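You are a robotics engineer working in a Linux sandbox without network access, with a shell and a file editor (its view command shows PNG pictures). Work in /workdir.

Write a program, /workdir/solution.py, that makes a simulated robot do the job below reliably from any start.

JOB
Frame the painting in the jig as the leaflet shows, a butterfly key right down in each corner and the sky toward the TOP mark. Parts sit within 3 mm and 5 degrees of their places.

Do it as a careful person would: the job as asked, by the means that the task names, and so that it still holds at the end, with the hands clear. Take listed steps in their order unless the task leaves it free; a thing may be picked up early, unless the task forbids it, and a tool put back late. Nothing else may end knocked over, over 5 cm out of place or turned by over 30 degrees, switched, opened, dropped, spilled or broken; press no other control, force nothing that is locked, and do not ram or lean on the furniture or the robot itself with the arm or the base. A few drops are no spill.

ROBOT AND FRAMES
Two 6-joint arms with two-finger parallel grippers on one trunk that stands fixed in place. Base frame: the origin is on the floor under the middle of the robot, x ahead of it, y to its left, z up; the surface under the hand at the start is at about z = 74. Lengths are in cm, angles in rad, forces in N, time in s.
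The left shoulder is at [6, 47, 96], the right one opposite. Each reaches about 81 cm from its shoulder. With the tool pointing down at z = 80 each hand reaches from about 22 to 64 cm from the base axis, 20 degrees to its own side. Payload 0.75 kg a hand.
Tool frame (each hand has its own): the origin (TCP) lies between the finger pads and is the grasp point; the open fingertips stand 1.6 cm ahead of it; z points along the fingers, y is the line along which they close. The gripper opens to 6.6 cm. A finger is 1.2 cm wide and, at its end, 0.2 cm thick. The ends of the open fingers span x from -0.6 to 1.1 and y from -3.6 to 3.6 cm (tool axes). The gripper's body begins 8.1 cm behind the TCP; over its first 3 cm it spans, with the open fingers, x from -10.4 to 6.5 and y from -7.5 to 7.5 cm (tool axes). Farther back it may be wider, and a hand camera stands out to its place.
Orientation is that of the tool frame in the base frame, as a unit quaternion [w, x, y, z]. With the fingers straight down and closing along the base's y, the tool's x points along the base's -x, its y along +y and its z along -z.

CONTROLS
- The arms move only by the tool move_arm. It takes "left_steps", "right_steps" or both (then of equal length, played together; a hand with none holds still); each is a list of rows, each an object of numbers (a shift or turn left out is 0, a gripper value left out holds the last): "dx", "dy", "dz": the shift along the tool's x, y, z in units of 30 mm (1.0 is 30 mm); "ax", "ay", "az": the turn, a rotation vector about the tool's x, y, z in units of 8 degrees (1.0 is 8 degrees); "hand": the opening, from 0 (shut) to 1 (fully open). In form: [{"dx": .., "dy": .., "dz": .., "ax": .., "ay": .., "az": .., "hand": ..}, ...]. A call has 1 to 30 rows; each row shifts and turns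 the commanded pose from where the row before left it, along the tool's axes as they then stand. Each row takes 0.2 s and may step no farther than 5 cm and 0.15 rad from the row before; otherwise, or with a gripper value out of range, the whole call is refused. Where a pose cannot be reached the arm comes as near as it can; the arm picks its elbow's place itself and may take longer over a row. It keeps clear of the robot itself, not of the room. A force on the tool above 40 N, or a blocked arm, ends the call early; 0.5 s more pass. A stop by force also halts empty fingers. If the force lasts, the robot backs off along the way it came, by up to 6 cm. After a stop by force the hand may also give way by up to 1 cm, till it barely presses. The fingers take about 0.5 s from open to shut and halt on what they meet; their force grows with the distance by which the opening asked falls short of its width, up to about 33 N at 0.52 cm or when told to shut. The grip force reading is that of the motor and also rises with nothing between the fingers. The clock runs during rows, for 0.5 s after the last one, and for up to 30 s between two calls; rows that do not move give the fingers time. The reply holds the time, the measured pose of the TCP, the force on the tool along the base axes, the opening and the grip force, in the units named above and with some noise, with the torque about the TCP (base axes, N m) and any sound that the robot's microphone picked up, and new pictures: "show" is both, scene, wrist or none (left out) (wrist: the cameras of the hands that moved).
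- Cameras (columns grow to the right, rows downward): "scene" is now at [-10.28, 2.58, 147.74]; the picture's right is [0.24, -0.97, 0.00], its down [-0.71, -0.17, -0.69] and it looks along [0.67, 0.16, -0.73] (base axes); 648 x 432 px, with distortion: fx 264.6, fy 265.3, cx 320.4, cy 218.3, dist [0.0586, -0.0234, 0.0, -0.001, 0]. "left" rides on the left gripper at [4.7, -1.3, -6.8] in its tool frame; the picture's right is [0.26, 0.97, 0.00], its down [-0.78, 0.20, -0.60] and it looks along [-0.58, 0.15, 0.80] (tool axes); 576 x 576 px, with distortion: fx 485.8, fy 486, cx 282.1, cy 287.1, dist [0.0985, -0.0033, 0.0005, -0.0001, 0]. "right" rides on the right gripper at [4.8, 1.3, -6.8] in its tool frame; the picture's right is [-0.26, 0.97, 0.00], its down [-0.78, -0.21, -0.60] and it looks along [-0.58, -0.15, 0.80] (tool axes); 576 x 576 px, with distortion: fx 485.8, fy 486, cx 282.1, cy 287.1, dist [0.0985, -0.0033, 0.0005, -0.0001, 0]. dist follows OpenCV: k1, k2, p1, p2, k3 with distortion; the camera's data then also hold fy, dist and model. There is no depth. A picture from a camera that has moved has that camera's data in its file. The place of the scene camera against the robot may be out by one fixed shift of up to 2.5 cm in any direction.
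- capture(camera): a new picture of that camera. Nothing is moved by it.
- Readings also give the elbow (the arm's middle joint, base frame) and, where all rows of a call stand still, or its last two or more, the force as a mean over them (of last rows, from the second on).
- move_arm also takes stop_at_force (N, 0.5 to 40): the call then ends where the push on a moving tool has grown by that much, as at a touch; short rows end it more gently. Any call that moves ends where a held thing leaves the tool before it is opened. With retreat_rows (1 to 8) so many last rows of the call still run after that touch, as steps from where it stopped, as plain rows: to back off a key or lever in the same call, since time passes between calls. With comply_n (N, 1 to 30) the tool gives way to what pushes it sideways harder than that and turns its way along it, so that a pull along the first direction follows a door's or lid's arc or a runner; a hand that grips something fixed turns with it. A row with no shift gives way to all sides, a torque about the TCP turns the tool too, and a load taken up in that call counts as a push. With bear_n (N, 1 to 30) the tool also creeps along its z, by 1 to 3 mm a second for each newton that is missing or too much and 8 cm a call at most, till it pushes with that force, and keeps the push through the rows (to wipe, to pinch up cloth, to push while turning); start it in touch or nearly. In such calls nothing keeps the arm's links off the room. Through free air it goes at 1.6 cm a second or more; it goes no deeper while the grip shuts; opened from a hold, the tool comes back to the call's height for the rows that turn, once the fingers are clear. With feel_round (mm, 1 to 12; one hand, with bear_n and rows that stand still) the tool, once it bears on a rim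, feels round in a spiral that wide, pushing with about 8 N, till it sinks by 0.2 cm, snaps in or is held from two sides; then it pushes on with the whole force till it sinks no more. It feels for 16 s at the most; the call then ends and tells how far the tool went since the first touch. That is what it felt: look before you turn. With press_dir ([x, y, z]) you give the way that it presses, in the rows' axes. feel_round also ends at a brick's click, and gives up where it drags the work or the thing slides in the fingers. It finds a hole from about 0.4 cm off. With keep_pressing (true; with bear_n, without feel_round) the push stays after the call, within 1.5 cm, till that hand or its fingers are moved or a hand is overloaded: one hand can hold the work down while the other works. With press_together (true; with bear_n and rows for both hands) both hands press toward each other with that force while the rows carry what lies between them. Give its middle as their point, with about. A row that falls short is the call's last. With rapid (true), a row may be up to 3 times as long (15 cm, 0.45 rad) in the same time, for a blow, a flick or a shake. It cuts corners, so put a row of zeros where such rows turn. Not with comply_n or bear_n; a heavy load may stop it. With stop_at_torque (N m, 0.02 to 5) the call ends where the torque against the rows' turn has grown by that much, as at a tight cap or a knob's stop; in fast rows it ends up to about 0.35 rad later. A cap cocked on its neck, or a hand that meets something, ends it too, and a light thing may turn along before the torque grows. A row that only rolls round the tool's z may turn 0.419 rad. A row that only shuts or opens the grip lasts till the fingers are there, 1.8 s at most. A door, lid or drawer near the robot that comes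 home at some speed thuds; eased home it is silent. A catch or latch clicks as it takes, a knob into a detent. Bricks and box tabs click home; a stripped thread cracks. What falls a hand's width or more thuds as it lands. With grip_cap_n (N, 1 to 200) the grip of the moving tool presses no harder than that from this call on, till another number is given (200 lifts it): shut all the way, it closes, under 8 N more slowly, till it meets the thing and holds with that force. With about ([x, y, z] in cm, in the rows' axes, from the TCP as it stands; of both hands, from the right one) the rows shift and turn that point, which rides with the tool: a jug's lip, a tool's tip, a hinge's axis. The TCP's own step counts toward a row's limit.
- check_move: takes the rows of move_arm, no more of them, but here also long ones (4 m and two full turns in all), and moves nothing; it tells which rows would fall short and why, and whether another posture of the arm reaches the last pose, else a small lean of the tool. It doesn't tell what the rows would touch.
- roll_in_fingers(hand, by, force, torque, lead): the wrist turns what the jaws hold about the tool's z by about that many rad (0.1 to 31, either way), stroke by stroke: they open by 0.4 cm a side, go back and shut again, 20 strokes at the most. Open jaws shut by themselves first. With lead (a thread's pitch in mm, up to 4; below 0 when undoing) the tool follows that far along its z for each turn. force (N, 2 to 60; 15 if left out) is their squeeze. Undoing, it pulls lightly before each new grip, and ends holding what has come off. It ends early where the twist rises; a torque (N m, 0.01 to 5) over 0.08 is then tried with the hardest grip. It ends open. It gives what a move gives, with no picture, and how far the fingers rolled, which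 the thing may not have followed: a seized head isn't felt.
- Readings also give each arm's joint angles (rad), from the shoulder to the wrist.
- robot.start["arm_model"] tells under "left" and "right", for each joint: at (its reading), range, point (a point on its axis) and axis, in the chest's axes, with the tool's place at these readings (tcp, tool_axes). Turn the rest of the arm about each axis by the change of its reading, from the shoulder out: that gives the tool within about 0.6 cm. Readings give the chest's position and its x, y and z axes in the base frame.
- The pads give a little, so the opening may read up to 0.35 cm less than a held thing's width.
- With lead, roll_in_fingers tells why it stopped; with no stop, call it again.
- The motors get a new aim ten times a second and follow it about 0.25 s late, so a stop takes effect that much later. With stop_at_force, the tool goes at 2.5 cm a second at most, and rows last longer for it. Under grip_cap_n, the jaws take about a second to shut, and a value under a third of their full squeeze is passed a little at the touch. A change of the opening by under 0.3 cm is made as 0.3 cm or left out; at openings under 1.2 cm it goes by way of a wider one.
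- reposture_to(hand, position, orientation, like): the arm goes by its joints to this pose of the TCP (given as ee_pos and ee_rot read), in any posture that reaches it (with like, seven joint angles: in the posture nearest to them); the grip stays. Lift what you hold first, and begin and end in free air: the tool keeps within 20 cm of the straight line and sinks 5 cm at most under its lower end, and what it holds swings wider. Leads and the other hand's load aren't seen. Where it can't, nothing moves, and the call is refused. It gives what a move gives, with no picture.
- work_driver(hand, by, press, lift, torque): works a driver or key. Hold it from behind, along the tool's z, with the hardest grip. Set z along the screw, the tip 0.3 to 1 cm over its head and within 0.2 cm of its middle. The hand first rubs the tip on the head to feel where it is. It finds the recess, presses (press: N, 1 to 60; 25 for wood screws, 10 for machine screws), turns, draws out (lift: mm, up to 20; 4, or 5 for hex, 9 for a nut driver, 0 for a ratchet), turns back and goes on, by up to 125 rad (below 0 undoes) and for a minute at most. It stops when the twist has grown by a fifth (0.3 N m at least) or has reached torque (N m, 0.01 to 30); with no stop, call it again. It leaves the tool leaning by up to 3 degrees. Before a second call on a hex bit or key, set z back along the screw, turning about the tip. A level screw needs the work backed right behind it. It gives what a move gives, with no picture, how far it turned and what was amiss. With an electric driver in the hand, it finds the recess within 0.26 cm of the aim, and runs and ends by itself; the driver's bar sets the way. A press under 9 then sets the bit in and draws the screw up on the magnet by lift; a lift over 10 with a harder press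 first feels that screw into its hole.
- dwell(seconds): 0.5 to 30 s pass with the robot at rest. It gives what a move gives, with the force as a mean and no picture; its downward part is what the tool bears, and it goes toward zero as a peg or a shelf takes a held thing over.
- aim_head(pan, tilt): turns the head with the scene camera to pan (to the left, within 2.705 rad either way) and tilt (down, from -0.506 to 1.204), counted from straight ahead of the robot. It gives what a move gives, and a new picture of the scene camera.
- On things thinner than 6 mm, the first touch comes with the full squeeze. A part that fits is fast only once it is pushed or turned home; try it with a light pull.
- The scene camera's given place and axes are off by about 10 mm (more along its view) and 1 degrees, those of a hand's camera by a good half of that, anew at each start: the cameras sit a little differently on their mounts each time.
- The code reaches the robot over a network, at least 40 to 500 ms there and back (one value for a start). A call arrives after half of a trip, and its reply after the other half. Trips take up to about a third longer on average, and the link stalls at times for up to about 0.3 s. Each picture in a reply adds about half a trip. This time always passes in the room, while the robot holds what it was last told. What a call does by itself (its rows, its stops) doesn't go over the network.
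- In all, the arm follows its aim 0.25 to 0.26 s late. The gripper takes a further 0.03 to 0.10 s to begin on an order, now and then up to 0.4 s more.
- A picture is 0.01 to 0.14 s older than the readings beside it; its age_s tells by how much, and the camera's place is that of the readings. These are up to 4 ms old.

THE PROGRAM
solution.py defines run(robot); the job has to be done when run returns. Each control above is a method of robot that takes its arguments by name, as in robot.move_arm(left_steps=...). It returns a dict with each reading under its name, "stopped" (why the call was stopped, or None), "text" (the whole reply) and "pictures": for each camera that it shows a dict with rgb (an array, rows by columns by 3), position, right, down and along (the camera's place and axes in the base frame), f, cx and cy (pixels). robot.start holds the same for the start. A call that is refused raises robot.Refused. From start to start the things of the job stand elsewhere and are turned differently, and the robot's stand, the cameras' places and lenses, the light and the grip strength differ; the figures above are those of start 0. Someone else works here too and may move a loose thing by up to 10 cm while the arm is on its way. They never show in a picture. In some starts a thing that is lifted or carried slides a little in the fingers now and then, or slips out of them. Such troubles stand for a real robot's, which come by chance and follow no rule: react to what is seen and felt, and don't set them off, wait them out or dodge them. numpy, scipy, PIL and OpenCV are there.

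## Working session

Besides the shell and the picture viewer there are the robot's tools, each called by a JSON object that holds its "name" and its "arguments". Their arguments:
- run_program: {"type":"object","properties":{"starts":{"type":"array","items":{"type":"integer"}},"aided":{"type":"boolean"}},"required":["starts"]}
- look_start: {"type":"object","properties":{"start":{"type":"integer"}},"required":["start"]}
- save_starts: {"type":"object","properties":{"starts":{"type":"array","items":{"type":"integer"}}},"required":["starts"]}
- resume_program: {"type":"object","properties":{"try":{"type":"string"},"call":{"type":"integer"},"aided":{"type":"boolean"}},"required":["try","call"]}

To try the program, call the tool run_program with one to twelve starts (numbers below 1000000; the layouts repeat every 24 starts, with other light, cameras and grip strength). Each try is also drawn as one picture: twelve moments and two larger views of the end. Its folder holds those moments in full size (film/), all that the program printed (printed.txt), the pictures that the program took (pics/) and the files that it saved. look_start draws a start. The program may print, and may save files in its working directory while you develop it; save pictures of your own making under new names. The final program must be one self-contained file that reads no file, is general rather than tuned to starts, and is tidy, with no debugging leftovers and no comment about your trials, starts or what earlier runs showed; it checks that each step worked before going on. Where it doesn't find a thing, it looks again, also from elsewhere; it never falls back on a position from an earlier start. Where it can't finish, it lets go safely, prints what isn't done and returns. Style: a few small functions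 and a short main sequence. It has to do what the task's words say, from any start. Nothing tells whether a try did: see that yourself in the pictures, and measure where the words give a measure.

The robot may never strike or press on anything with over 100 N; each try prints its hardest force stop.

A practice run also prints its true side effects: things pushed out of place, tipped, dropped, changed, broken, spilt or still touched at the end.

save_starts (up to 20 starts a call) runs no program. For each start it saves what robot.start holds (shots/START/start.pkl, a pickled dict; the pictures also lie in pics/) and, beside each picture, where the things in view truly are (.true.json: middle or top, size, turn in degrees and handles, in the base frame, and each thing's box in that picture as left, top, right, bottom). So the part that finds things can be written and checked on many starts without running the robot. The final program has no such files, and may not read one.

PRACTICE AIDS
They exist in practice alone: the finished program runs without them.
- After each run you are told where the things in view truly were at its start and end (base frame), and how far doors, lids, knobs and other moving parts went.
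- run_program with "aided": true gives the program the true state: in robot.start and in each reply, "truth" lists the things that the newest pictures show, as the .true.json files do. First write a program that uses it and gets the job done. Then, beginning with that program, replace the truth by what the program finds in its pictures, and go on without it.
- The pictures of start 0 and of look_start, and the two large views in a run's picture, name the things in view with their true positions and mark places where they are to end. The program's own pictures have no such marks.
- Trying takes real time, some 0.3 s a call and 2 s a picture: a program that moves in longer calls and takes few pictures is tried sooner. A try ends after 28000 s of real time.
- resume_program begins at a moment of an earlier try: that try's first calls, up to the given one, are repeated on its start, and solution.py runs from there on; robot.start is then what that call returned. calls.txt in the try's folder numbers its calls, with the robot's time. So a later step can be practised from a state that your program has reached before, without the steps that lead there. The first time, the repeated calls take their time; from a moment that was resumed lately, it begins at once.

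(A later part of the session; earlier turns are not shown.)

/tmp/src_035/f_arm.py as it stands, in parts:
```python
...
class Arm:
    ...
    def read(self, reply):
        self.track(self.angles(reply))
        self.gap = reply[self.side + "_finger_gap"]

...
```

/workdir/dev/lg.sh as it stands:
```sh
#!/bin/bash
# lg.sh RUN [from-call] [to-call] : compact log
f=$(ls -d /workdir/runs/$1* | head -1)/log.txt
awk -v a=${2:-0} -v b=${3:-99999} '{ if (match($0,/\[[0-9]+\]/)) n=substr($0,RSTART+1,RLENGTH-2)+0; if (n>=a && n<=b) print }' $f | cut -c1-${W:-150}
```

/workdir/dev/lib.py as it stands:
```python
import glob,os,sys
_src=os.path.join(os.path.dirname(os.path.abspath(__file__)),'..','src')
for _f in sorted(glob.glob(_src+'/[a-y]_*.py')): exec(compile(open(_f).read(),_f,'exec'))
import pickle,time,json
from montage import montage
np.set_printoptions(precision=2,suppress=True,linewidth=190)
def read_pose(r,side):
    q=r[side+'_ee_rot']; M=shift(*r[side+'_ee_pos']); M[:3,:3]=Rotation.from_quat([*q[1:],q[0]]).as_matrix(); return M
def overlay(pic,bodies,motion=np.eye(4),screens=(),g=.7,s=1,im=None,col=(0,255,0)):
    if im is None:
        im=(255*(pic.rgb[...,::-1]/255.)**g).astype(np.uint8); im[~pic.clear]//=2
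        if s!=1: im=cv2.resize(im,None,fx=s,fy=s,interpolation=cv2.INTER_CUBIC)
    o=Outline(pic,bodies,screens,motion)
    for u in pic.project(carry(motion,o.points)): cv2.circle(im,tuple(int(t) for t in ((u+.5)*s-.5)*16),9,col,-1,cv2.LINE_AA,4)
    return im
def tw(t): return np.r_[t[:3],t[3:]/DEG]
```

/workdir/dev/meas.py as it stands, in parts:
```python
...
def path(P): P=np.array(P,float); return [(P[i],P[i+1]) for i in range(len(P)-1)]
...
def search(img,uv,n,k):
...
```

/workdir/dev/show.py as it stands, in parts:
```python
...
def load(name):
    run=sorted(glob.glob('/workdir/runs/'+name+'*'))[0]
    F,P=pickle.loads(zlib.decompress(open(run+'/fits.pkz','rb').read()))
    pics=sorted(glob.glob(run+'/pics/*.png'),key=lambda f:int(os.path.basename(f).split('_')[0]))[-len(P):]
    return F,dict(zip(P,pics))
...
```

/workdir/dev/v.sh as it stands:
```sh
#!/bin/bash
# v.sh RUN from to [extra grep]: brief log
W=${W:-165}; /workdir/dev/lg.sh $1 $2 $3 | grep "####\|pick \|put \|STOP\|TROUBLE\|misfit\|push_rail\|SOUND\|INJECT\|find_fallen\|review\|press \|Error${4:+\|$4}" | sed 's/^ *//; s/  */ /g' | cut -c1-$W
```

{"name": "run_program", "arguments": {"starts": [138,139,140,141,142,143,144,145,146,158]}}

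```text
start 138: the program ran to its end; ended at 1543 s after 585 calls; force stops 0; side effects: none; picture: runs/036_start138/film.png
truly, at the start (base frame, cm): walnut rail middle [33.3, -2.8, 74.9], turned -90.0 degrees; butterfly key middle [67.5, -11.0, 74.8], turned 88.0 degrees; walnut rail middle [50.6, 25.1, 74.9], turned -151.0 degrees; butterfly key middle [47.2, -19.2, 74.8], turned 78.0 degrees; walnut rail middle [43.5, 38.3, 74.9], turned 0.0 degrees; butterfly key middle [41.2, -38.4, 74.8], turned -139.0 degrees; walnut rail middle [58.0, 13.7, 74.9], turned 173.0 degrees; butterfly key middle [59.5, -38.7, 74.8], turned -27.0 degrees; barn panel middle [52.3, -28.3, 75.0], turned 90.0 degrees; spruce panel middle [35.0, -18.5, 75.0], turned 92.0 degrees; floor slat middle [40.7, 44.3, 74.7], turned -1.0 degrees; carrier end middle [56.0, 50.5, 81.5], turned -180.0 degrees; floor slat middle [40.7, 50.9, 74.7], turned 1.0 degrees; floor slat middle [40.7, 57.5, 74.7], turned 0.0 degrees; soccer ball middle [75.5, 40.4, 84.2], turned -132.0 degrees
truly, at the end (base frame, cm): walnut rail middle [43.2, -2.0, 76.1], turned -90.0 degrees; butterfly key middle [69.5, -8.4, 74.6], turned -173.0 degrees; walnut rail middle [57.2, -1.9, 76.1], turned 90.0 degrees; butterfly key middle [57.9, 5.7, 76.6], turned 134.0 degrees; walnut rail middle [50.1, -8.9, 76.1], turned 0.0 degrees; butterfly key middle [42.6, -9.6, 76.6], turned -47.0 degrees; walnut rail middle [50.3, 5.0, 76.1], turned -180.0 degrees; butterfly key middle [57.7, -9.5, 76.6], turned 43.0 degrees; barn panel middle [52.3, -28.3, 75.0], turned 90.0 degrees; spruce panel middle [35.0, -18.5, 75.0], turned 92.0 degrees; floor slat middle [40.7, 50.9, 74.7], turned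 1.0 degrees; floor slat middle [40.7, 44.3, 74.7], turned -1.0 degrees; floor slat middle [40.7, 57.5, 74.7], turned 0.0 degrees; bit holder middle [36.7, 65.5, 74.8], turned 0.0 degrees; handle key middle [38.1, 74.2, 77.3], turned 0.0 degrees; carrier end middle [56.0, 50.5, 81.5], turned -180.0 degrees
truly, parts that move: third grey pliers jaw turns from 0 (shut) to 28 (open) degrees: 13.1 at the start, 13.1 to 13.1 on the way, 13.1 at the end
At the bottom right key: the key is not where it was put
At the bottom left key: the grip on the key failed
At the bottom left key: the key is not where it was
At the bottom left key: no key is to be had
At the bottom left key: no key is to be had
At the bottom left key: no key is to be had
Not done: bottom left key, barn panel, spruce panel

start 139: the program ran to its end; ended at 1200 s after 527 calls; force stops 0; side effects: none; picture: runs/036_start139/film.png
truly, at the start (base frame, cm): walnut rail middle [34.7, -0.3, 74.9], turned -93.0 degrees; butterfly key middle [63.6, -16.8, 74.8], turned 103.0 degrees; walnut rail middle [37.0, 21.6, 74.9], turned 5.0 degrees; butterfly key middle [61.3, -25.8, 74.8], turned -78.0 degrees; walnut rail middle [40.2, 33.9, 74.9], turned -169.0 degrees; butterfly key middle [53.6, -32.6, 74.8], turned -63.0 degrees; walnut rail middle [57.9, 21.6, 74.9], turned -90.0 degrees; butterfly key middle [68.4, -28.1, 74.8], turned 106.0 degrees; barn panel middle [38.7, -35.9, 75.0], turned 59.0 degrees; spruce panel middle [42.2, -22.7, 75.0], turned 178.0 degrees; floor slat middle [40.7, 44.3, 74.7], turned -1.0 degrees; floor slat middle [40.7, 50.9, 74.7], turned 1.0 degrees; carrier end middle [56.0, 50.5, 81.5], turned -180.0 degrees
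truly, at the end (base frame, cm): walnut rail middle [43.2, -1.9, 76.1], turned -90.0 degrees; butterfly key middle [42.5, 5.6, 76.6], turned -135.0 degrees; walnut rail middle [57.1, -2.0, 76.1], turned 90.0 degrees; walnut rail middle [50.2, 5.0, 76.1], turned 180.0 degrees; walnut rail middle [50.1, -9.0, 76.1], turned 0.0 degrees; butterfly key middle [42.5, -9.5, 76.6], turned 132.0 degrees; barn panel middle [50.1, 0.9, 77.0], turned -90.0 degrees; spruce panel middle [50.2, -5.0, 77.0], turned -91.0 degrees; floor slat middle [40.7, 50.9, 74.7], turned 1.0 degrees; floor slat middle [40.7, 44.3, 74.7], turned -1.0 degrees; floor slat middle [40.7, 57.5, 74.7], turned 0.0 degrees; bit holder middle [36.7, 65.5, 74.8], turned 0.0 degrees; handle key middle [38.1, 74.2, 77.3], turned 0.0 degrees; carrier end middle [56.0, 50.5, 81.5], turned -180.0 degrees; slotted stand middle [35.7, 80.6, 74.9], turned -90.0 degrees; carrier divider middle [33.3, 83.0, 76.4], turned 0.0 degrees

start 140: the program ran to its end; ended at 1400 s after 539 calls; force stops 0; side effects: none; picture: runs/036_start140/film.png
truly, at the start (base frame, cm): walnut rail middle [42.4, 13.6, 74.9], turned -3.0 degrees; butterfly key middle [52.6, -17.4, 74.8], turned 116.0 degrees; walnut rail middle [40.6, 25.8, 74.9], turned 39.0 degrees; butterfly key middle [68.5, -15.7, 74.8], turned -135.0 degrees; walnut rail middle [40.2, 38.0, 74.9], turned 178.0 degrees; butterfly key middle [68.5, -20.9, 74.8], turned -15.0 degrees; walnut rail middle [56.9, 26.7, 74.9], turned -90.0 degrees; butterfly key middle [73.9, -38.7, 74.8], turned 134.0 degrees; barn panel middle [35.3, -35.4, 75.0], turned -111.0 degrees; spruce panel middle [43.4, -21.0, 75.0], turned 116.0 degrees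; floor slat middle [40.7, 44.3, 74.7], turned -1.0 degrees; floor slat middle [40.7, 50.9, 74.7], turned 1.0 degrees; carrier end middle [56.0, 50.5, 81.5], turned -180.0 degrees; floor slat middle [40.7, 57.5, 74.7], turned 0.0 degrees; bit holder middle [36.7, 65.5, 74.8], turned 0.0 degrees; soccer ball middle [76.0, 42.7, 84.2], turned -108.0 degrees
truly, at the end (base frame, cm): walnut rail middle [43.2, -2.0, 76.1], turned -90.0 degrees; butterfly key middle [57.7, -9.6, 76.6], turned 44.0 degrees; walnut rail middle [57.2, -2.0, 76.1], turned 90.0 degrees; butterfly key middle [42.5, -9.6, 76.6], turned -47.0 degrees; walnut rail middle [50.1, -9.0, 76.1], turned 0.0 degrees; butterfly key middle [42.6, 5.6, 76.6], turned 43.0 degrees; walnut rail middle [50.3, 5.0, 76.1], turned 180.0 degrees; barn panel middle [50.2, 1.1, 77.0], turned -90.0 degrees; spruce panel middle [50.2, -5.0, 77.0], turned -90.0 degrees; floor slat middle [40.7, 50.9, 74.7], turned 1.0 degrees; floor slat middle [40.7, 44.3, 74.7], turned -1.0 degrees; floor slat middle [40.7, 57.5, 74.7], turned 0.0 degrees; bit holder middle [36.7, 65.5, 74.8], turned 0.0 degrees; handle key middle [38.1, 74.2, 77.3], turned 0.0 degrees; carrier end middle [56.0, 50.5, 81.5], turned -180.0 degrees; slotted stand middle [35.7, 80.6, 74.9], turned -90.0 degrees
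At the barn panel: the barn panel slipped out

start 141: the program ran to its end; ended at 1148 s after 509 calls; force stops 0; side effects: none; picture: runs/036_start141/film.png
truly, at the start (base frame, cm): walnut rail middle [47.1, 14.6, 74.9], turned -6.0 degrees; butterfly key middle [53.6, -19.6, 74.8], turned 80.0 degrees; walnut rail middle [39.5, 26.7, 74.9], turned -14.0 degrees; butterfly key middle [57.4, -22.1, 74.8], turned 133.0 degrees; walnut rail middle [42.0, 36.1, 74.9], turned -4.0 degrees; butterfly key middle [50.5, -25.1, 74.8], turned -62.0 degrees; walnut rail middle [60.1, 29.9, 74.9], turned -112.0 degrees; barn panel middle [35.0, -33.5, 75.0], turned 136.0 degrees; spruce panel middle [37.9, -16.6, 75.0], turned -118.0 degrees; floor slat middle [40.7, 44.3, 74.7], turned -1.0 degrees; floor slat middle [40.7, 50.9, 74.7], turned 1.0 degrees; carrier end middle [56.0, 50.5, 81.5], turned -180.0 degrees
truly, at the end (base frame, cm): walnut rail middle [43.2, -2.0, 76.1], turned -90.0 degrees; butterfly key middle [42.6, 5.6, 76.6], turned 45.0 degrees; walnut rail middle [57.0, -2.0, 76.1], turned 90.0 degrees; butterfly key middle [57.7, -9.6, 76.6], turned -136.0 degrees; walnut rail middle [50.1, 5.0, 76.1], turned -180.0 degrees; butterfly key middle [57.7, 5.6, 76.6], turned 133.0 degrees; walnut rail middle [50.1, -8.9, 76.1], turned 0.0 degrees; butterfly key middle [42.5, -9.5, 76.6], turned 134.0 degrees; barn panel middle [50.1, 1.0, 77.0], turned -90.0 degrees; spruce panel middle [50.1, -4.9, 77.0], turned -90.0 degrees; floor slat middle [40.7, 50.9, 74.7], turned 1.0 degrees; floor slat middle [40.7, 44.3, 74.7], turned -1.0 degrees; floor slat middle [40.7, 57.5, 74.7], turned 0.0 degrees; bit holder middle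 [36.7, 65.5, 74.8], turned 0.0 degrees; handle key middle [38.1, 74.2, 77.3], turned 0.0 degrees; carrier end middle [56.0, 50.5, 81.5], turned -180.0 degrees
At the bottom rail: the rail is not where it was
At the left rail: the rail slipped out

start 142: the program ran to its end; ended at 1478 s after 649 calls; force stops 0; side effects: none; picture: runs/036_start142/film.png
truly, at the start (base frame, cm): walnut rail middle [59.3, 28.1, 74.9], turned -92.0 degrees; butterfly key middle [56.7, -17.8, 74.8], turned 80.0 degrees; walnut rail middle [34.1, 19.4, 74.9], turned -31.0 degrees; butterfly key middle [54.2, -26.4, 74.8], turned 142.0 degrees; walnut rail middle [33.1, 32.2, 74.9], turned 8.0 degrees; butterfly key middle [45.2, -23.6, 74.8], turned 177.0 degrees; walnut rail middle [50.2, 22.0, 74.9], turned -97.0 degrees; butterfly key middle [48.7, -39.9, 74.8], turned -104.0 degrees; barn panel middle [64.1, -31.7, 75.0], turned -179.0 degrees; spruce panel middle [37.0, -22.1, 75.0], turned -4.0 degrees; floor slat middle [35.7, 44.3, 74.7], turned -1.0 degrees; floor slat middle [35.7, 50.9, 74.7], turned 1.0 degrees; carrier end middle [51.0, 50.5, 81.5], turned -180.0 degrees; floor slat middle [35.7, 57.5, 74.7], turned 0.0 degrees; soccer ball middle [74.0, 43.0, 84.2], turned -128.0 degrees
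truly, at the end (base frame, cm): walnut rail middle [45.1, -9.0, 76.1], turned 0.0 degrees; butterfly key middle [52.8, 5.5, 76.6], turned 137.0 degrees; walnut rail middle [52.1, -2.0, 76.1], turned 90.0 degrees; butterfly key middle [37.5, -9.6, 76.6], turned 134.0 degrees; walnut rail middle [45.2, 4.9, 76.1], turned 180.0 degrees; butterfly key middle [52.7, -9.6, 76.6], turned 45.0 degrees; walnut rail middle [38.2, -2.1, 76.1], turned -90.0 degrees; butterfly key middle [37.6, 5.5, 76.6], turned -135.0 degrees; barn panel middle [45.1, 0.9, 77.0], turned -90.0 degrees; spruce panel middle [45.2, -5.0, 77.0], turned -90.0 degrees; floor slat middle [35.7, 50.9, 74.7], turned 1.0 degrees; floor slat middle [35.7, 44.3, 74.7], turned -1.0 degrees; floor slat middle [35.7, 57.5, 74.7], turned 0.0 degrees; bit holder middle [31.7, 65.5, 74.8], turned 0.0 degrees; carrier end middle [51.0, 50.5, 81.5], turned -180.0 degrees; handle key middle [33.1, 74.2, 77.3], turned 0.0 degrees
At the bottom rail: the rail slipped out
At the right rail: the rail is not where it was
At the top left key: the key slipped out
At the bottom right key: the key does not go in
At the bottom right key: the key is not where it was

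start 143: the program ran to its end; ended at 4338 s after 2023 calls; force stops 0; side effects: none; picture: runs/036_start143/film.png
truly, at the start (base frame, cm): walnut rail middle [43.1, 14.4, 74.9], turned 172.0 degrees; butterfly key middle [65.1, -19.2, 74.8], turned -92.0 degrees; walnut rail middle [49.7, 22.5, 74.9], turned -5.0 degrees; butterfly key middle [69.2, -24.4, 74.8], turned 152.0 degrees; walnut rail middle [46.0, 30.6, 74.9], turned 1.0 degrees; butterfly key middle [63.9, -34.6, 74.8], turned -36.0 degrees; walnut rail middle [66.9, 25.1, 74.9], turned -91.0 degrees; butterfly key middle [57.4, -30.8, 74.8], turned 87.0 degrees; barn panel middle [39.6, -29.5, 75.0], turned -27.0 degrees; spruce panel middle [37.7, -5.9, 75.0], turned 171.0 degrees; floor slat middle [45.7, 44.3, 74.7], turned -1.0 degrees; floor slat middle [45.7, 50.9, 74.7], turned 1.0 degrees
truly, at the end (base frame, cm): walnut rail middle [62.2, -2.0, 76.1], turned 90.0 degrees; walnut rail middle [48.2, -2.0, 76.1], turned -90.0 degrees; butterfly key middle [46.3, -17.9, 74.8], turned 167.0 degrees; walnut rail middle [55.3, 5.0, 76.1], turned -180.0 degrees; butterfly key middle [62.7, 5.4, 77.5], turned 138.0 degrees; walnut rail middle [55.3, -9.0, 76.1], turned 0.0 degrees; barn panel middle [39.6, -29.5, 75.0], turned -27.0 degrees; spruce panel middle [38.4, -12.7, 75.0], turned 170.0 degrees; floor slat middle [45.7, 50.9, 74.7], turned 1.0 degrees; floor slat middle [45.7, 44.3, 74.7], turned -1.0 degrees; floor slat middle [45.7, 57.5, 74.7], turned 0.0 degrees; bit holder middle [41.7, 65.5, 74.8], turned 0.0 degrees; handle key middle [43.1, 74.2, 77.3], turned 0.0 degrees; carrier end middle [61.0, 50.5, 81.5], turned -180.0 degrees; slotted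 stand middle [40.7, 80.6, 74.9], turned -90.0 degrees; carrier divider middle [38.3, 83.0, 76.4], turned 0.0 degrees
At the top left key: the key slipped out
At the top left key: the key cannot be handed on
At the top left key: the key cannot be handed on
At the top left key: the key cannot be handed on
At the top left key: the key cannot be handed on
At the top left key: the key cannot be handed on
At the top left key: the key cannot be handed on
At the top left key: the key cannot be handed on
At the top left key: the key cannot be handed on
At the top left key: the key cannot be handed on
Traceback (most recent call last):
  File "solution.py", line 2385, in run
    try: _run(r)
         ~~~~^^^
  File "solution.py", line 2270, in run
    fill_next(bench)
    ~~~~~~~~~^^^^^^^
  File "solution.py", line 2376, in fill_next
    if time.time() - _ST['t0'] > 4000: raise SystemError('debug time-out')
                                       ^^^^^^^^^^^^^^^^^^^^^^^^^^^^^^^^^^^
SystemError: debug time-out

start 144: the program ran to its end; ended at 1787 s after 767 calls; force stops 0; side effects: none; picture: runs/036_start144/film.png
truly, at the start (base frame, cm): walnut rail middle [42.6, 14.7, 74.9], turned 0.0 degrees; butterfly key middle [67.1, -17.8, 74.8], turned -158.0 degrees; walnut rail middle [45.8, 22.2, 74.9], turned 8.0 degrees; butterfly key middle [67.2, -22.9, 74.8], turned -89.0 degrees; walnut rail middle [43.6, 33.9, 74.9], turned 155.0 degrees; butterfly key middle [62.4, -32.1, 74.8], turned -107.0 degrees; walnut rail middle [62.1, 29.5, 74.9], turned -85.0 degrees; butterfly key middle [51.7, -38.0, 74.8], turned -20.0 degrees; barn panel middle [43.3, -30.9, 75.0], turned -162.0 degrees; spruce panel middle [49.5, -17.6, 75.0], turned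 -101.0 degrees; floor slat middle [45.7, 44.3, 74.7], turned -1.0 degrees; floor slat middle [45.7, 50.9, 74.7], turned 1.0 degrees; carrier end middle [61.0, 50.5, 81.5], turned -180.0 degrees; floor slat middle [45.7, 57.5, 74.7], turned 0.0 degrees; bit holder middle [41.7, 65.5, 74.8], turned 0.0 degrees; soccer ball middle [81.6, 41.2, 84.2], turned -104.0 degrees
truly, at the end (base frame, cm): walnut rail middle [62.2, -2.0, 76.1], turned 90.0 degrees; butterfly key middle [47.7, 5.6, 76.6], turned 44.0 degrees; walnut rail middle [55.2, 5.0, 76.1], turned 180.0 degrees; butterfly key middle [47.7, -9.5, 76.6], turned -45.0 degrees; walnut rail middle [48.3, -1.9, 76.1], turned -90.0 degrees; butterfly key middle [62.8, 5.6, 76.6], turned 133.0 degrees; walnut rail middle [55.3, -8.9, 76.1], turned 0.0 degrees; butterfly key middle [62.8, -9.6, 76.6], turned 46.0 degrees; barn panel middle [55.2, 1.1, 77.0], turned -90.0 degrees; spruce panel middle [55.2, -5.0, 77.0], turned -90.0 degrees; floor slat middle [45.7, 50.9, 74.7], turned 1.0 degrees; floor slat middle [45.7, 44.3, 74.7], turned -1.0 degrees; floor slat middle [45.7, 57.5, 74.7], turned 0.0 degrees; bit holder middle [41.7, 65.5, 74.8], turned 0.0 degrees; handle key middle [43.1, 74.2, 77.3], turned 0.0 degrees; carrier end middle [61.0, 50.5, 81.5], turned -180.0 degrees
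At the top right key: the right hand cannot reach there
At the top right key: the grip on the key failed
At the top right key: the key is not where it was
At the top right key: the key slipped out
At the top left key: the key slipped out
At the bottom right key: the key slipped out
At the bottom left key: the right hand cannot reach there

start 145: the program ran to its end; ended at 1148 s after 484 calls; force stops 0; side effects: none; picture: runs/036_start145/film.png
truly, at the start (base frame, cm): walnut rail middle [39.7, 13.6, 74.9], turned 14.0 degrees; butterfly key middle [67.0, -11.6, 74.8], turned -171.0 degrees; walnut rail middle [41.0, 22.2, 74.9], turned 4.0 degrees; butterfly key middle [57.9, -21.8, 74.8], turned 162.0 degrees; walnut rail middle [42.0, 30.6, 74.9], turned 168.0 degrees; butterfly key middle [53.0, -30.6, 74.8], turned 45.0 degrees; walnut rail middle [61.9, 20.2, 74.9], turned -119.0 degrees; butterfly key middle [42.8, -34.0, 74.8], turned 106.0 degrees; barn panel middle [35.7, -33.8, 75.0], turned -171.0 degrees; spruce panel middle [35.6, -19.1, 75.0], turned -90.0 degrees; floor slat middle [40.7, 44.3, 74.7], turned -1.0 degrees; floor slat middle [40.7, 50.9, 74.7], turned 1.0 degrees; carrier end middle [56.0, 50.5, 81.5], turned -180.0 degrees
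truly, at the end (base frame, cm): walnut rail middle [43.2, -2.0, 76.1], turned -90.0 degrees; butterfly key middle [42.6, 5.6, 76.6], turned -136.0 degrees; walnut rail middle [57.1, -2.0, 76.1], turned 90.0 degrees; butterfly key middle [57.8, -9.6, 76.6], turned -136.0 degrees; walnut rail middle [50.2, 5.0, 76.1], turned 180.0 degrees; butterfly key middle [57.8, 5.6, 76.6], turned -43.0 degrees; walnut rail middle [50.1, -9.0, 76.1], turned 0.0 degrees; butterfly key middle [42.5, -9.6, 76.6], turned 133.0 degrees; barn panel middle [50.1, 1.0, 77.0], turned -90.0 degrees; spruce panel middle [50.2, -5.0, 77.0], turned -91.0 degrees; floor slat middle [40.7, 50.9, 74.7], turned 1.0 degrees; floor slat middle [40.7, 44.3, 74.7], turned -1.0 degrees; floor slat middle [40.7, 57.5, 74.7], turned 0.0 degrees; bit holder middle [36.7, 65.5, 74.8], turned 0.0 degrees; handle key middle [38.1, 74.2, 77.3], turned 0.0 degrees; carrier end middle [56.0, 50.5, 81.5], turned -180.0 degrees

start 146: the program ran to its end; ended at 1260 s after 557 calls; force stops 0; side effects: none; picture: runs/036_start146/film.png
truly, at the start (base frame, cm): walnut rail middle [34.4, 13.8, 74.9], turned 10.0 degrees; butterfly key middle [48.4, -22.1, 74.8], turned -46.0 degrees; walnut rail middle [40.2, 22.4, 74.9], turned -5.0 degrees; butterfly key middle [52.6, -17.3, 74.8], turned 32.0 degrees; walnut rail middle [39.9, 33.9, 74.9], turned -10.0 degrees; butterfly key middle [59.7, -29.1, 74.8], turned -69.0 degrees; walnut rail middle [59.2, 23.3, 74.9], turned 100.0 degrees; butterfly key middle [53.6, -39.0, 74.8], turned 116.0 degrees; barn panel middle [46.3, -30.6, 75.0], turned 95.0 degrees; spruce panel middle [33.0, -1.3, 75.0], turned -5.0 degrees;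 floor slat middle [40.7, 44.3, 74.7], turned -1.0 degrees; floor slat middle [40.7, 50.9, 74.7], turned 1.0 degrees; carrier end middle [56.0, 50.5, 81.5], turned -180.0 degrees
truly, at the end (base frame, cm): walnut rail middle [43.2, -2.0, 76.1], turned -90.0 degrees; butterfly key middle [57.8, -9.6, 76.6], turned -136.0 degrees; walnut rail middle [50.3, 5.0, 76.1], turned 180.0 degrees; butterfly key middle [57.9, 5.6, 76.6], turned -46.0 degrees; walnut rail middle [57.2, -1.9, 76.1], turned 90.0 degrees; butterfly key middle [42.6, -9.6, 76.6], turned -47.0 degrees; walnut rail middle [50.1, -9.0, 76.1], turned 0.0 degrees; butterfly key middle [42.6, 5.6, 76.6], turned 43.0 degrees; barn panel middle [50.2, 1.0, 77.0], turned -90.0 degrees; spruce panel middle [50.2, -5.0, 77.0], turned -90.0 degrees; floor slat middle [40.7, 50.9, 74.7], turned 1.0 degrees; floor slat middle [40.7, 44.3, 74.7], turned -1.0 degrees; floor slat middle [40.7, 57.5, 74.7], turned 0.0 degrees; bit holder middle [36.7, 65.5, 74.8], turned 0.0 degrees; handle key middle [38.1, 74.2, 77.3], turned 0.0 degrees; carrier end middle [56.0, 50.5, 81.5], turned -180.0 degrees
truly, parts that move: third grey pliers jaw turns from 0 (shut) to 28 (open) degrees: 28 at the start, 28 to 28 on the way, 28 at the end

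start 158: the program ran to its end; ended at 1287 s after 544 calls; force stops 0; side effects: none; picture: runs/036_start158/film.png
truly, at the start (base frame, cm): walnut rail middle [35.6, 19.2, 74.9], turned 141.0 degrees; butterfly key middle [66.0, -14.8, 74.8], turned 116.0 degrees; walnut rail middle [41.4, 37.1, 74.9], turned 3.0 degrees; butterfly key middle [64.1, -20.9, 74.8], turned 80.0 degrees; walnut rail middle [41.7, 30.5, 74.9], turned -1.0 degrees; butterfly key middle [56.5, -19.1, 74.8], turned 151.0 degrees; walnut rail middle [56.0, 16.6, 74.9], turned -142.0 degrees; butterfly key middle [76.5, -36.4, 74.8], turned -33.0 degrees; barn panel middle [48.9, -31.9, 75.0], turned -100.0 degrees; spruce panel middle [41.0, -21.6, 75.0], turned -69.0 degrees; floor slat middle [40.7, 44.3, 74.7], turned -1.0 degrees; floor slat middle [40.7, 50.9, 74.7], turned 1.0 degrees; carrier end middle [56.0, 50.5, 81.5], turned -180.0 degrees
truly, at the end (base frame, cm): walnut rail middle [43.3, -2.0, 76.1], turned -90.0 degrees; butterfly key middle [42.7, -9.6, 76.6], turned -47.0 degrees; walnut rail middle [50.2, -9.0, 76.1], turned 0.0 degrees; walnut rail middle [50.2, 5.0, 76.1], turned 180.0 degrees; walnut rail middle [57.2, -2.0, 76.1], turned 90.0 degrees; butterfly key middle [42.7, 5.6, 76.6], turned 47.0 degrees; barn panel middle [50.3, 1.0, 77.0], turned -90.0 degrees; spruce panel middle [50.3, -5.0, 77.0], turned -90.0 degrees; floor slat middle [40.7, 50.9, 74.7], turned 1.0 degrees; floor slat middle [40.7, 44.3, 74.7], turned -1.0 degrees; floor slat middle [40.7, 57.5, 74.7], turned 0.0 degrees; bit holder middle [36.7, 65.5, 74.8], turned 0.0 degrees; handle key middle [38.1, 74.2, 77.3], turned 0.0 degrees; carrier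 end middle [56.0, 50.5, 81.5], turned -180.0 degrees; slotted stand middle [35.7, 80.6, 74.9], turned -90.0 degrees; carrier divider middle [33.3, 83.0, 76.4], turned 0.0 degrees
At the top left key: the grip on the key failed
At the top left key: the key is not where it was
```

```bash
cd /workdir; W=170 dev/v.sh 036_start138 170 9999 | head -60; W=170 dev/v.sh 036_start143 230 520 | head -50
```

```text
[189] =misfit [0.24 0. ] off (-0.22 0.06 0.00 y0.0 t0.0) []
[189] #### fill top right key t=410 real=517
[197] pick right key (59.10 -36.41 74.00 y151.7 t0.0) tilt 20 x -0.2 w 1.1 h 0.9
[215] put top right key (57.30 -7.34 75.80 y-135.9 t0.0)
[231] press 18 [57.29 -7.24 77.6 ]
[241] =misfit [0.05 0.06] off (-0.02 -0.01 0.03 y-0.8 t1.3) []
[241] #### fill top left key t=542 real=727
[241] pick right key (46.75 -16.72 74.00 y76.9 t0.0) tilt -10 x -0.0 w 2.2 h 0.6
[259] put table (35.00 -8.00 74.00 y90.0 t0.0)
[270] pick left key (35.12 -8.02 74.00 y90.0 t0.0) tilt 28 x -0.3 w 1.1 h 1.0
[288] put top left key (57.67 7.90 75.80 y134.3 t0.0)
[307] press 18 [57.57 7.85 77.6 ]
[318] =misfit [0.02 0. ] off (-0.01 -0.01 0.00 y0.4 t0.0) []
[318] #### fill bottom right key t=714 real=960
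[318] pick right key (41.00 -35.79 74.00 y39.9 t0.0) tilt -10 x 0.0 w 2.2 h 0.8
[336] put bottom right key (42.15 -6.97 75.80 y134.4 t0.0)
[353] press 18 [42.12 -7.15 77.6 ]
[368] #### fill bottom right key t=818 real=1092
[368] find_fallen key [42.17 -7.07 76.6 ]
[370] =find_fallen ['(42.17 -7.04 76.97 y-45.8 t39.5) mid [42.51 -6.66 77.59]'] | truth []
[370] =misfit [0.92 1.57] off (-0.03 -0.25 1.17 y-0.4 t39.5) []
[370] pick right key (42.17 -7.04 76.97 y-45.8 t39.5) tilt 30 x 0.0 w 2.2 h 1.0
[382] put table (45.00 -18.00 74.00 y-120.0 t0.0)
[393] pick right key (44.96 -17.95 74.00 y-120.4 t0.0) tilt -10 x -0.0 w 2.2 h 0.8
[412] put bottom right key (42.35 -6.96 75.80 y-45.9 t0.0)
[426] press 18 [42.15 -7.14 77.6 ]
[438] =misfit [0.08 0. ] off (0.00 -0.04 0.00 y-2.0 t0.0) []
[438] #### fill bottom left key t=972 real=1320
[438] pick right key (67.05 -8.89 74.00 y86.7 t0.0) tilt -40 x 0.0 w 2.2 h 0.8 skew 24
[458] TROUBLE the grip on the key failed
[458] #### fill bottom left key t=1024 real=1379
[459] pick right key (66.90 -8.87 74.00 y87.2 t0.0) tilt -45 x -0.0 w 2.2 h 0.9 skew 24
[461] TROUBLE the key is not where it was
[461] #### fill bottom left key t=1036 real=1413
[503] #### fill bottom left key t=1215 real=1723
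[543] #### fill bottom left key t=1375 real=1915
[585] #### end t=1543 real=2098
[245] put top right key (63.56 -8.35 75.80 y42.8 t0.0)
[267] press 18 [63.64 -8.23 77.6 ]
[279] =misfit [0.09 0.1 ] off (0.06 0.04 0.03 y0.8 t3.0) []
[279] #### fill top left key t=635 real=948
[279] pick right key (63.73 -33.36 74.00 y141.9 t0.0) tilt -10 x -0.2 w 1.1 h 0.6
[294] put table (39.00 6.00 74.00 y-90.0 t0.0)
[310] pick left key (38.82 6.21 74.00 y-89.9 t0.0) tilt -40 x 0.6 w 1.1 h 1.0
[328] put top left key (64.18 6.94 75.80 y-47.0 t0.0)
[387] STOP stopped in row 2 (left hand): the held thing left the tool; the commanded pose is now the measured one [] 0.0 2.07
[388] TROUBLE the key slipped out
[388] #### fill top left key t=890 real=1369
[390] find_fallen key [64.15 6.64 78.24]
[392] =find_fallen ['(64.35 7.12 76.89 y138.0 t44.6) mid [64.01 6.67 77.46]'] | truth []
[392] =misfit [1.02 1.56] off (0.08 -0.35 1.09 y4.9 t44.6) []
[392] pick right key (65.52 -17.95 74.00 y86.3 t0.0) tilt -20 x 0.0 w 2.2 h 0.8
[414] put table (59.00 -20.00 74.00 y180.0 t0.0)
[427] pick right key (59.10 -19.90 74.00 y-179.8 t0.0) tilt -10 x 0.0 w 2.2 h 0.8
[445] put table (59.00 -24.00 74.00 y150.0 t0.0)
[456] pick right key (59.10 -24.17 74.00 y150.0 t0.0) tilt 0 x 0.0 w 2.2 h 0.8
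[476] put table (57.00 -24.00 74.00 y-135.0 t0.0)
[487] pick right key (57.15 -24.10 74.00 y-134.9 t0.0) tilt 0 x 0.0 w 2.2 h 0.8
[504] put table (59.00 -24.00 74.00 y90.0 t0.0)
[515] pick right key (59.00 -24.06 74.00 y90.3 t0.0) tilt 0 x 0.0 w 2.2 h 0.8
```

```bash
cd /workdir; dev/lg.sh 036_start138 346 354 | grep -v "=align [JR]" | cut -c1-150; dev/lg.sh 036_start138 450 461 | grep -v "=align [JR]" | cut -c1-150|head -30; dev/lg.sh 036_start143 328 388 | grep -v "=align [JR]" | cut -c1-130
```

```text
    [346] =align K pic346 s0.71 n189 d[-0.02 -0.02  0.02] r[-0.6  0.6 -0.3]
    [348] =to r 0.8 off [0.05 0.08 0.19] [-0.   0.1 -0. ] F[2. 0. 2.]
    [349] =align K pic349 s0.73 n181 d[-0.1  -0.02  0.15] r[-0.1  0.9  0.1]
  [349] =line_up (42.08 -7.08 77.38 y135.1 t0.3) truth []
  [349] on r 0.8 off [-0.05  0.04  0.21] [0.5 0.3 0.1] F[2. 0. 2.]
  [350] =on r 0.0 off [-0.01 -0.03  0.41] [0.6 0.4 0.2] F[-6. -5.  6.]
  [351] =align K pic351 s0.69 n176 d[-0.03 -0.02  0.02] r[-0.6  0.8 -0.5]
  [351] let_go (42.14 -7.08 76.54 y134.5 t0.3)
    [352] =fingers_to 3.17 -> 3.17
[353] press 18 [42.12 -7.15 77.6 ]
  [354] =route r q[ 0.78  0.88  0.93  0.03  1.51 -0.04] miss [ -8. -10.   3.   4.  -3.  -5.]
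  [450] =to r 1.6 off [0.24 0.02 0.15] [ 0.2 -0.4  0. ] F[-8. -4.  2.]
  [452] =to r 1.6 off [ 0.05 -0.1   0.09] [-0.   0.  -0.3] F[-7. -4.  2.]
  [452] on r 1.6 off [ 0.05 -0.1   0.09] [-0.   0.  -0.3] F[-7. -4.  2.]
  [453] =on r 0.0 off [ 0.05 -0.1   0.03] [-0.1  0.   0.2] F[-9. -4.  3.]
  [454] =fingers_to 0.00 -> 2.37
  [455] =fingers_to 2.97 -> 2.97
  [456] =fingers_to 0.00 -> 0.00
  [457] =fingers_to 4.21 -> 4.23
  [458] TROUBLE the grip on the key failed
[458] #### fill bottom left key t=1024 real=1379
[459] pick right key (66.90 -8.87 74.00 y87.2 t0.0) tilt -45 x -0.0 w 2.2 h 0.9 skew 24
  [460] =route r q[ 0.58  0.89  1.17 -0.49  0.38 -2.55] miss [ -5.   2. -18.  34.  10. -36.]
    [461] =align K pic461 s0.06 n147 d[0.41 0.32 0.03] r[-0.  -0.1  0.7]
    [461] =align K pic461 s0.05 n152 d[0.49 0.38 0.03] r[-0.  -0.1 -0.2]
  [461] =check_part False (66.90 -8.87 74.00 y87.2 t0.0)
  [461] TROUBLE the key is not where it was
[461] #### fill bottom left key t=1036 real=1413
[461] inspect [66.9  -8.87 74.8 ]
[328] put top left key (64.18 6.94 75.80 y-47.0 t0.0)
  [329] =align K pic329 s0.58 n142 d[ 0.07 -0.41  0.03] r[-2.5 -1.  -1.1]
  [329] =align K pic329 s0.58 n146 d[ 0.06 -0.42  0.  ] r[-2.6 -1.1 -1.2]
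  [329] =align K pic329 s0.57 n145 d[ 0.08 -0.42  0.03] r[-2.6 -2.8 -2.2]
  [330] =route l q[0.59 1.02 0.81 0.16 0.67 2.88] miss [-1.  5. -3. -3.  3. -1.]
  [331] =align K pic331 s0.46 n130 d[ 0.28 -0.2   0.1 ] r[ 0.9 -1.4 -3.1]
  [331] =align K pic331 s0.50 n136 d[ 0.23 -0.45 -0.18] r[-6.8  0.1 -1.7]
  [331] =align K pic331 s0.49 n141 d[ 0.2  -0.46 -0.32] r[-6.1  2.  -1.3]
  [333] =to l 2.0 off [ 0.06 -0.13  0.32] [-0.3 -0.3 -0.2] F[-7.  4.  1.]
  [334] =align K pic334 s0.41 n153 d[ 0.14 -0.23  0.06] r[-3.3  0.7 -1. ]
  [334] =align K pic334 s0.49 n149 d[ 0.36 -0.33 -0.09] r[-2.7 -4.2 -1.6]
  [334] =align K pic334 s0.48 n116 d[ 0.23 -0.53 -0.22] r[-8.9  0.7 -2. ]
    [336] =to l 0.8 off [0.03 0.06 0.15] [ 0.2 -0.1  0.1] F[-8.  4.  1.]
    [337] =align K pic337 s0.50 n133 d[0.01 0.02 0.  ] r[ 0.8 -0.4 -0.5]
    [337] =align K pic337 s0.52 n134 d[-0.03  0.13  0.1 ] r[ 4.2  1.7 -1.4]
    [337] =align K pic337 s0.49 n117 d[-0.04  0.06  0.05] r[ 2.4  1.5 -0.7]
    [339] =to l 0.8 off [ 0.14 -0.18  0.29] [-0.4 -0.3  0.1] F[-3.  2.  2.]
    [341] =to l 0.8 off [-0.    0.04 -0.12] [ 0.  -0.1  0. ] F[-6.  4.  2.]
    [342] =align K pic342 s0.49 n135 d[0.01 0.   0.01] r[ 0.2 -0.3 -0.7]
    [342] =align K pic342 s0.51 n145 d[-0.01  0.06  0.04] r[ 2.2  0.8 -1.1]
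    [342] =align K pic342 s0.48 n137 d[ 0.04  0.   -0.01] r[ 0.2 -1.2 -0.7]
    [344] =to l 0.8 off [ 0.12 -0.15  0.38] [-0.2 -0.5  0. ] F[0. 0. 2.]
    [346] =to l 0.8 off [-0.03  0.04 -0.16] [-0.2  0.1  0. ] F[-1.  0.  2.]
    [347] =align K pic347 s0.52 n138 d[0.02 0.01 0.01] r[ 0.5 -0.7 -0.7]
    [347] =align K pic347 s0.53 n126 d[0.   0.09 0.06] r[ 3.1  0.4 -1.1]
    [347] =align K pic347 s0.55 n139 d[0.19 0.17 0.04] r[ 6.2 -6.   0.7]
    [349] =to l 0.8 off [-0.03  0.15 -0.25] [ 0.3  0.3 -0.2] F[-9.  6.  2.]
    [350] =align K pic350 s0.51 n138 d[ 0.01 -0.    0.01] r[-0.  -0.1 -1. ]
    [350] =align K pic350 s0.53 n126 d[0.   0.08 0.05] r[ 2.6  0.6 -1.3]
    [350] =align K pic350 s0.52 n130 d[-0.25  0.01  0.1 ] r[ 0.6 10.2 -3.8]
    [352] =to l 0.8 off [-0.05  0.11 -0.12] [0.4 0.1 0.1] F[-8.  5.  2.]
    [353] =align K pic353 s0.49 n128 d[ 0.01  0.02 -0.  ] r[ 0.9 -0.4 -1.3]
    [353] =align K pic353 s0.52 n121 d[-0.    0.08  0.08] r[ 2.8  0.7 -1.2]
    [353] =align K pic353 s0.48 n139 d[-0.14 -0.08 -0.04] r[-2.4  5.1 -3. ]
    [355] =to l 0.8 off [-0.05 -0.    0.18] [ 0.2 -0.1  0. ] F[-5.  3.  2.]
    [356] =align K pic356 s0.49 n129 d[ 0.02  0.01 -0.  ] r[ 0.6 -0.5 -0.9]
    [356] =align K pic356 s0.52 n125 d[-0.01  0.05  0.05] r[ 1.8  0.7 -1.5]
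    [356] =align K pic356 s0.49 n122 d[-0.05 -0.16 -0.04] r[-5.5  1.7 -0.9]
  [356] =line_up (64.28 7.01 77.38 y-46.2 t0.4) truth []
  [356] on l 0.8 off [0.12 0.07 0.21] [-0.1 -0.1  0.4] F[-5.  3.  2.]
  [357] =on l 0.0 off [ 0.21 -0.25  0.49] [-0.8 -0.8  0. ] F[-1.  0.  8.]
  [358] =align K pic358 s0.50 n139 d[-0.    0.04  0.02] r[ 1.6  0.2 -1.3]
  [358] =align K pic358 s0.54 n137 d[-0.01  0.05  0.01] r[ 1.9  0.7 -1.6]
  [358] =align K pic358 s0.53 n136 d[0.   0.06 0.01] r[ 2.4  0.4 -1.4]
    [360] =to l 0.8 off [ 0.03 -0.11  0.09] [-0.5 -0.3  0.1] F[-2.  1.  1.]
    [362] =to l 0.8 off [-0.1   0.13 -0.17] [0.2 0.4 0.2] F[-6.  3.  2.]
    [364] =to l 0.8 off [-0.01  0.06 -0.22] [ 0.  -0.1 -0.1] F[-8.  5.  2.]
    [365] =align K pic365 s0.52 n131 d[ 0.03 -0.   -0.01] r[ 0.2 -0.6 -0.7]
    [365] =align K pic365 s0.52 n133 d[-0.    0.05  0.01] r[ 2.   0.8 -1.1]
    [365] =align K pic365 s0.56 n139 d[0.08 0.36 0.21] r[12.4 -0.7 -0.6]
    [367] =to l 0.8 off [-0.08  0.07 -0.06] [-0.  -0.1 -0. ] F[-8.  5.  2.]
    [368] =align K pic368 s0.49 n122 d[ 0.02 -0.   -0.  ] r[ 0.3 -0.2 -0.9]
    [368] =align K pic368 s0.50 n113 d[-0.04  0.02  0.01] r[ 1.3  1.8 -1.7]
    [368] =align K pic368 s0.49 n122 d[-0.1  -0.12 -0.03] r[-4.1  4.  -1.8]
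    [370] =to l 0.8 off [ 0.05  0.09 -0.04] [0.3 0.2 0.1] F[-8.  4.  1.]
    [371] =align K pic371 s0.50 n127 d[ 0.02 -0.   -0.01] r[ 0.2 -0.1 -1.1]
    [371] =align K pic371 s0.53 n129 d[0.   0.05 0.01] r[ 2.1  0.9 -1.6]
    [371] =align K pic371 s0.49 n124 d[-0.06 -0.16 -0.05] r[-5.4  2.1 -1.2]
    [373] =to l 0.8 off [ 0.12 -0.07 -0.05] [-0.1  0.2  0.1] F[-8.  5.  1.]
    [374] =align K pic374 s0.50 n123 d[ 0.03  0.   -0.01] r[ 0.5 -0.2 -0.8]
    [374] =align K pic374 s0.51 n123 d[ 0.01  0.02 -0.02] r[ 1.3  0.7 -1.1]
    [374] =align K pic374 s0.51 n125 d[-0.21 -0.03  0.02] r[-0.1  9.1 -3.9]
    [376] =to l 0.8 off [ 0.08 -0.15  0.32] [-0.3 -0.5 -0. ] F[-2.  1.  2.]
    [378] =to l 0.8 off [-0.04  0.06 -0.21] [0.3 0.4 0.1] F[-7.  5.  2.]
    [379] =align K pic379 s0.50 n128 d[ 0.04  0.   -0.02] r[ 0.5 -0.4 -1.1]
    [379] =align K pic379 s0.48 n135 d[-0.08 -0.13 -0.06] r[-3.9  3.5 -1.8]
    [379] =align K pic379 s0.49 n131 d[-0.08 -0.16 -0.07] r[-5.   3.2 -1. ]
    [381] =to l 0.8 off [0.09 0.04 0.16] [-0.2 -0.4 -0.2] F[-4.  2.  2.]
    [382] =align K pic382 s0.49 n135 d[ 0.04 -0.01 -0.02] r[ 0.2 -0.6 -0.7]
    [382] =align K pic382 s0.50 n138 d[ 0.05  0.   -0.04] r[ 0.7 -1.  -0.7]
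    [382] =align K pic382 s0.49 n137 d[ 0.03 -0.01 -0.08] r[ 0.4 -0.8 -1. ]
    [384] =to l 0.8 off [-0.04  0.04 -0.18] [ 0.2 -0.  -0.1] F[-6.  4.  1.]
    [385] =align K pic385 s0.50 n137 d[ 0.03 -0.02 -0.02] r[-0.2 -0.4 -0.8]
    [385] =align K pic385 s0.53 n127 d[-0.03  0.09  0.03] r[ 3.5  2.6 -2.2]
    [385] =align K pic385 s0.49 n122 d[-0.09 -0.14 -0.05] r[-4.2  3.4 -1.6]
  [385] =line_up (64.25 7.00 77.05 y-46.9 t0.2) truth []
  [386] =fingers_to 1.47 -> 1.47
    [387] STOP stopped in row 2 (left hand): the held thing left the tool; the commanded pose is now the measured one [] 0.0 2.07
    [388] TROUBLE the key slipped out
[388] #### fill top left key t=890 real=1369
[388] let_go (64.15 6.63 77.44 y-46.9 t0.7)
```

```bash
cd /workdir; python3 dev/show.py 036_start138 349 351 355 w=K c=110 s=2.2 cols=3 o=0; cp dev/m.png dev/m1.png; python3 dev/show.py 036_start143 329 356 385 w=K c=110 s=2.2 cols=3 o=K; python3 -c "
import cv2,numpy as np
a,b=cv2.imread('dev/m1.png'),cv2.imread('dev/m.png'); w=min(a.shape[1],b.shape[1]); cv2.imwrite('dev/m.png',np.vstack([a[:,:w],b[:,:w]]))"
```

```text
(no output)
```

View /workdir/dev/m.png

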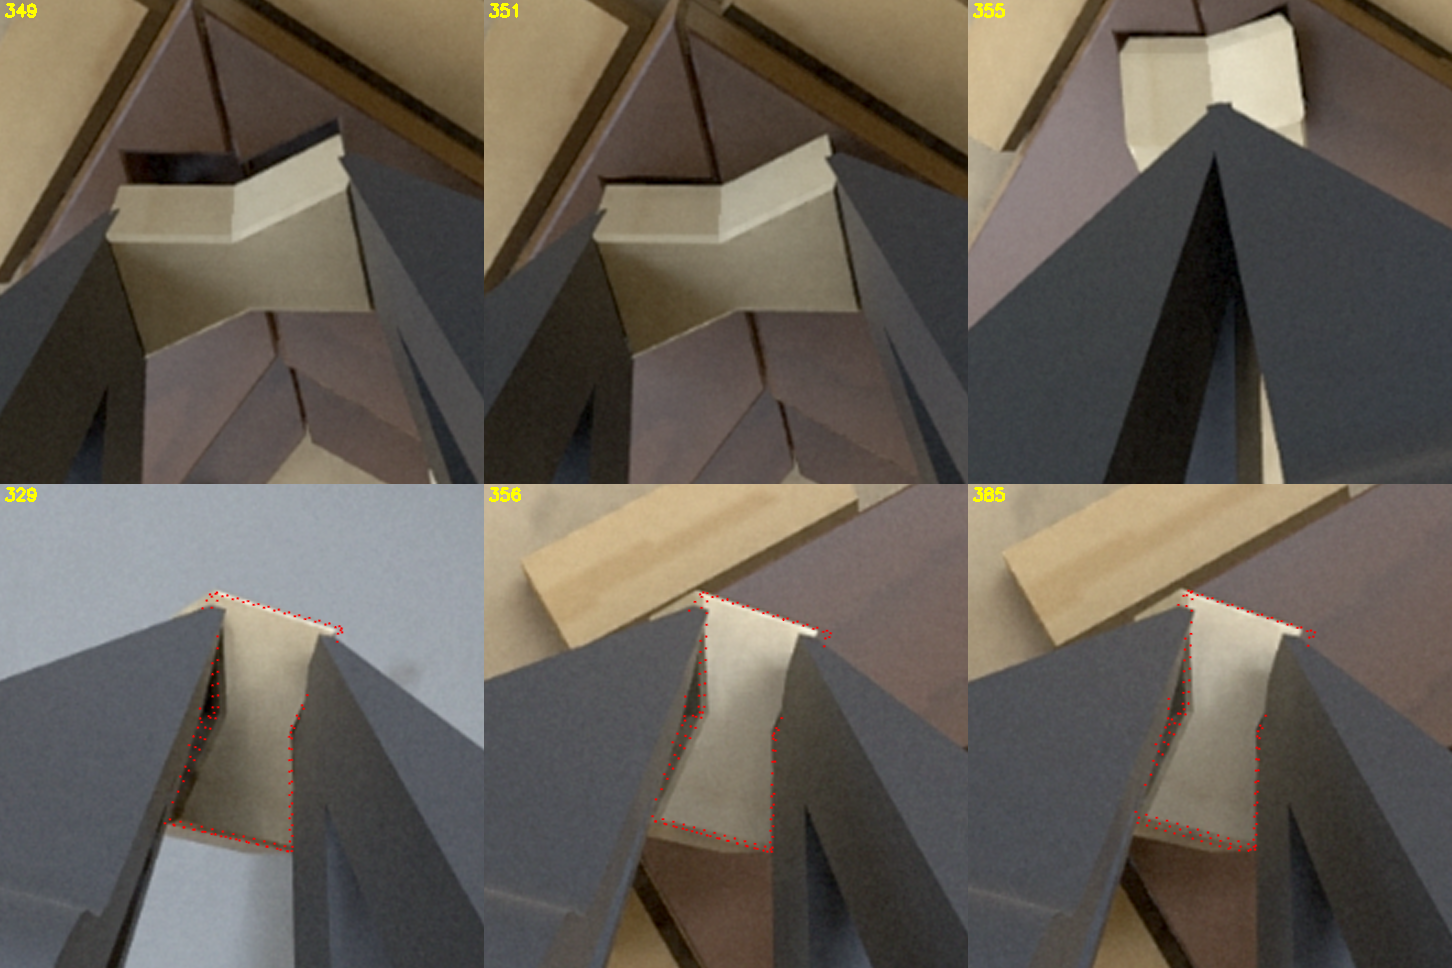

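```bash
cd /workdir; cat dev/t_keys.py; cat > dev/t_ins.py <<'E'
import re,glob,sys,os,numpy as np
rows=[]
for run in sorted(sum((glob.glob('/workdir/runs/%s_*'%a) for a in sys.argv[1:]),[])):
    L=open(run+'/log.txt').read().split('\n'); last=None
    for i,l in enumerate(L):
        if re.search(r'\] pick \w+ key',l): last=l
        m=re.search(r'\[(\d+)\] put (\w+ \w+) key',l)
        if not m or last is None: continue
        seq=''; sc={}; j=i+1
        while j<len(L) and '####' not in L[j]:
            x=L[j]
            a=re.search(r'=align K pic(\d+) s([\d.]+)',x)
            if a and 'P' not in seq: sc[a[1]]=max(sc.get(a[1],0),float(a[2]))
            if '=on ' in x and 'P' not in seq: seq+='p(%s)'%re.search(r'off \[\s*\S+\s+\S+\s+([-\d.]+)',x)[1]
            if re.search(r'=fingers_to 0.00',x) and 'P' not in seq: seq+='l'
            if '] press ' in x: seq+='P'
            if 'TROUBLE' in x: seq+=' !'+x.split('TROUBLE')[1][:25]
            if 'find_fallen' in x: break
            j+=1
        if j+1<len(L) and 'find_fallen' in L[j+1] and '!' not in seq: seq+=' !lost'
        g=re.search(r'pick (\w+) key.*tilt (\S+) x \S+ w (\S+) h (\S+)',last)
        rows.append((float(g[3]),int(g[2]),os.path.basename(run)[4:],m[1],g[1][0],m[2],g[4],np.median(list(sc.values())) if sc else 0,seq))
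from collections import defaultdict
D=defaultdict(list)
for r in rows: D[r[:2]].append(r)
for k in sorted(D):
    good=[r for r in D[k] if re.fullmatch(r'p\([-\d.]+\)P+',r[-1])]
    print(k,len(good),'/',len(D[k]),'scores good %.2f..%.2f'%(min([r[7] for r in good],default=0),max([r[7] for r in good],default=0)))
    for r in D[k]:
        if r not in good: print('     ',*r[2:7],'%.2f'%r[7],r[8])
E
python3 dev/t_ins.py 031 032 033 035 036; python3 -c "
import json
for t in json.load(open('shots/18/pics/000_scene.true.json'))['things']:
    if 'rail' not in t['name'] and 'key' not in t['name']: print({k:v for k,v in t.items() if k!='box'})" | cut -c1-200 | head -20
```

```text
import re,sys,glob
for f in sorted(sum((glob.glob('/workdir/runs/%s*/log.txt'%p) for p in sys.argv[1:]),[])):
    pick=None; cur=None; out=[]
    for l in open(f):
        m=re.search(r'pick (\w)\w+ key .* tilt (-?\d+) x .* w (\S+)',l)
        if m: pick='%s%s%s'%(m[1],'E' if float(m[3])>2 else 'W',m[2])
        if '] put ' in l:
            m=re.search(r'\[(\d+)\] put (\w)\w+ (\w)\w+ key',l); cur=m and ['%s%s@%s %s:'%(m[2],m[3],m[1],pick)]
            if cur: out.append(cur)
        if '] press' in l or '] pick' in l: cur=None
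        m=re.search(r'=on \w 0.0 off \[ *(\S+) +(\S+) +(\S+) *\]',l)
        if m and cur: cur.append('%.2f'%float(m[3]))
    if out: print(f.split('/')[-2],' | '.join(' '.join(c) for c in out))
{'name': 'barn panel', 'centre': [52.3, -28.2, 75.0], 'size': [5.8, 11.9, 2.0], 'yaw': 90.0, 'tilt': 0, 'foot_top_z': [74.0, 76.0]}
{'name': 'spruce panel', 'centre': [35.0, -18.4, 75.0], 'size': [5.8, 11.9, 2.0], 'yaw': 92.0, 'tilt': 0, 'foot_top_z': [74.0, 76.0]}
{'name': 'floor slat', 'centre': [40.7, 44.3, 74.7], 'size': [17.1, 3.0, 1.4], 'yaw': -1.0, 'tilt': 0, 'foot_top_z': [74.0, 75.4]}Traceback (most recent call last):
  File "/workdir/dev/t_ins.py", line 22, in <module>
    rows.append((float(g[3]),int(g[2]),os.path.basename(run)[4:],m[1],g[1][0],m[2],g[4],np.median(list(sc.values())) if sc else 0,seq))
                       ~^^^
TypeError: 'NoneType' object is not subscriptable
```

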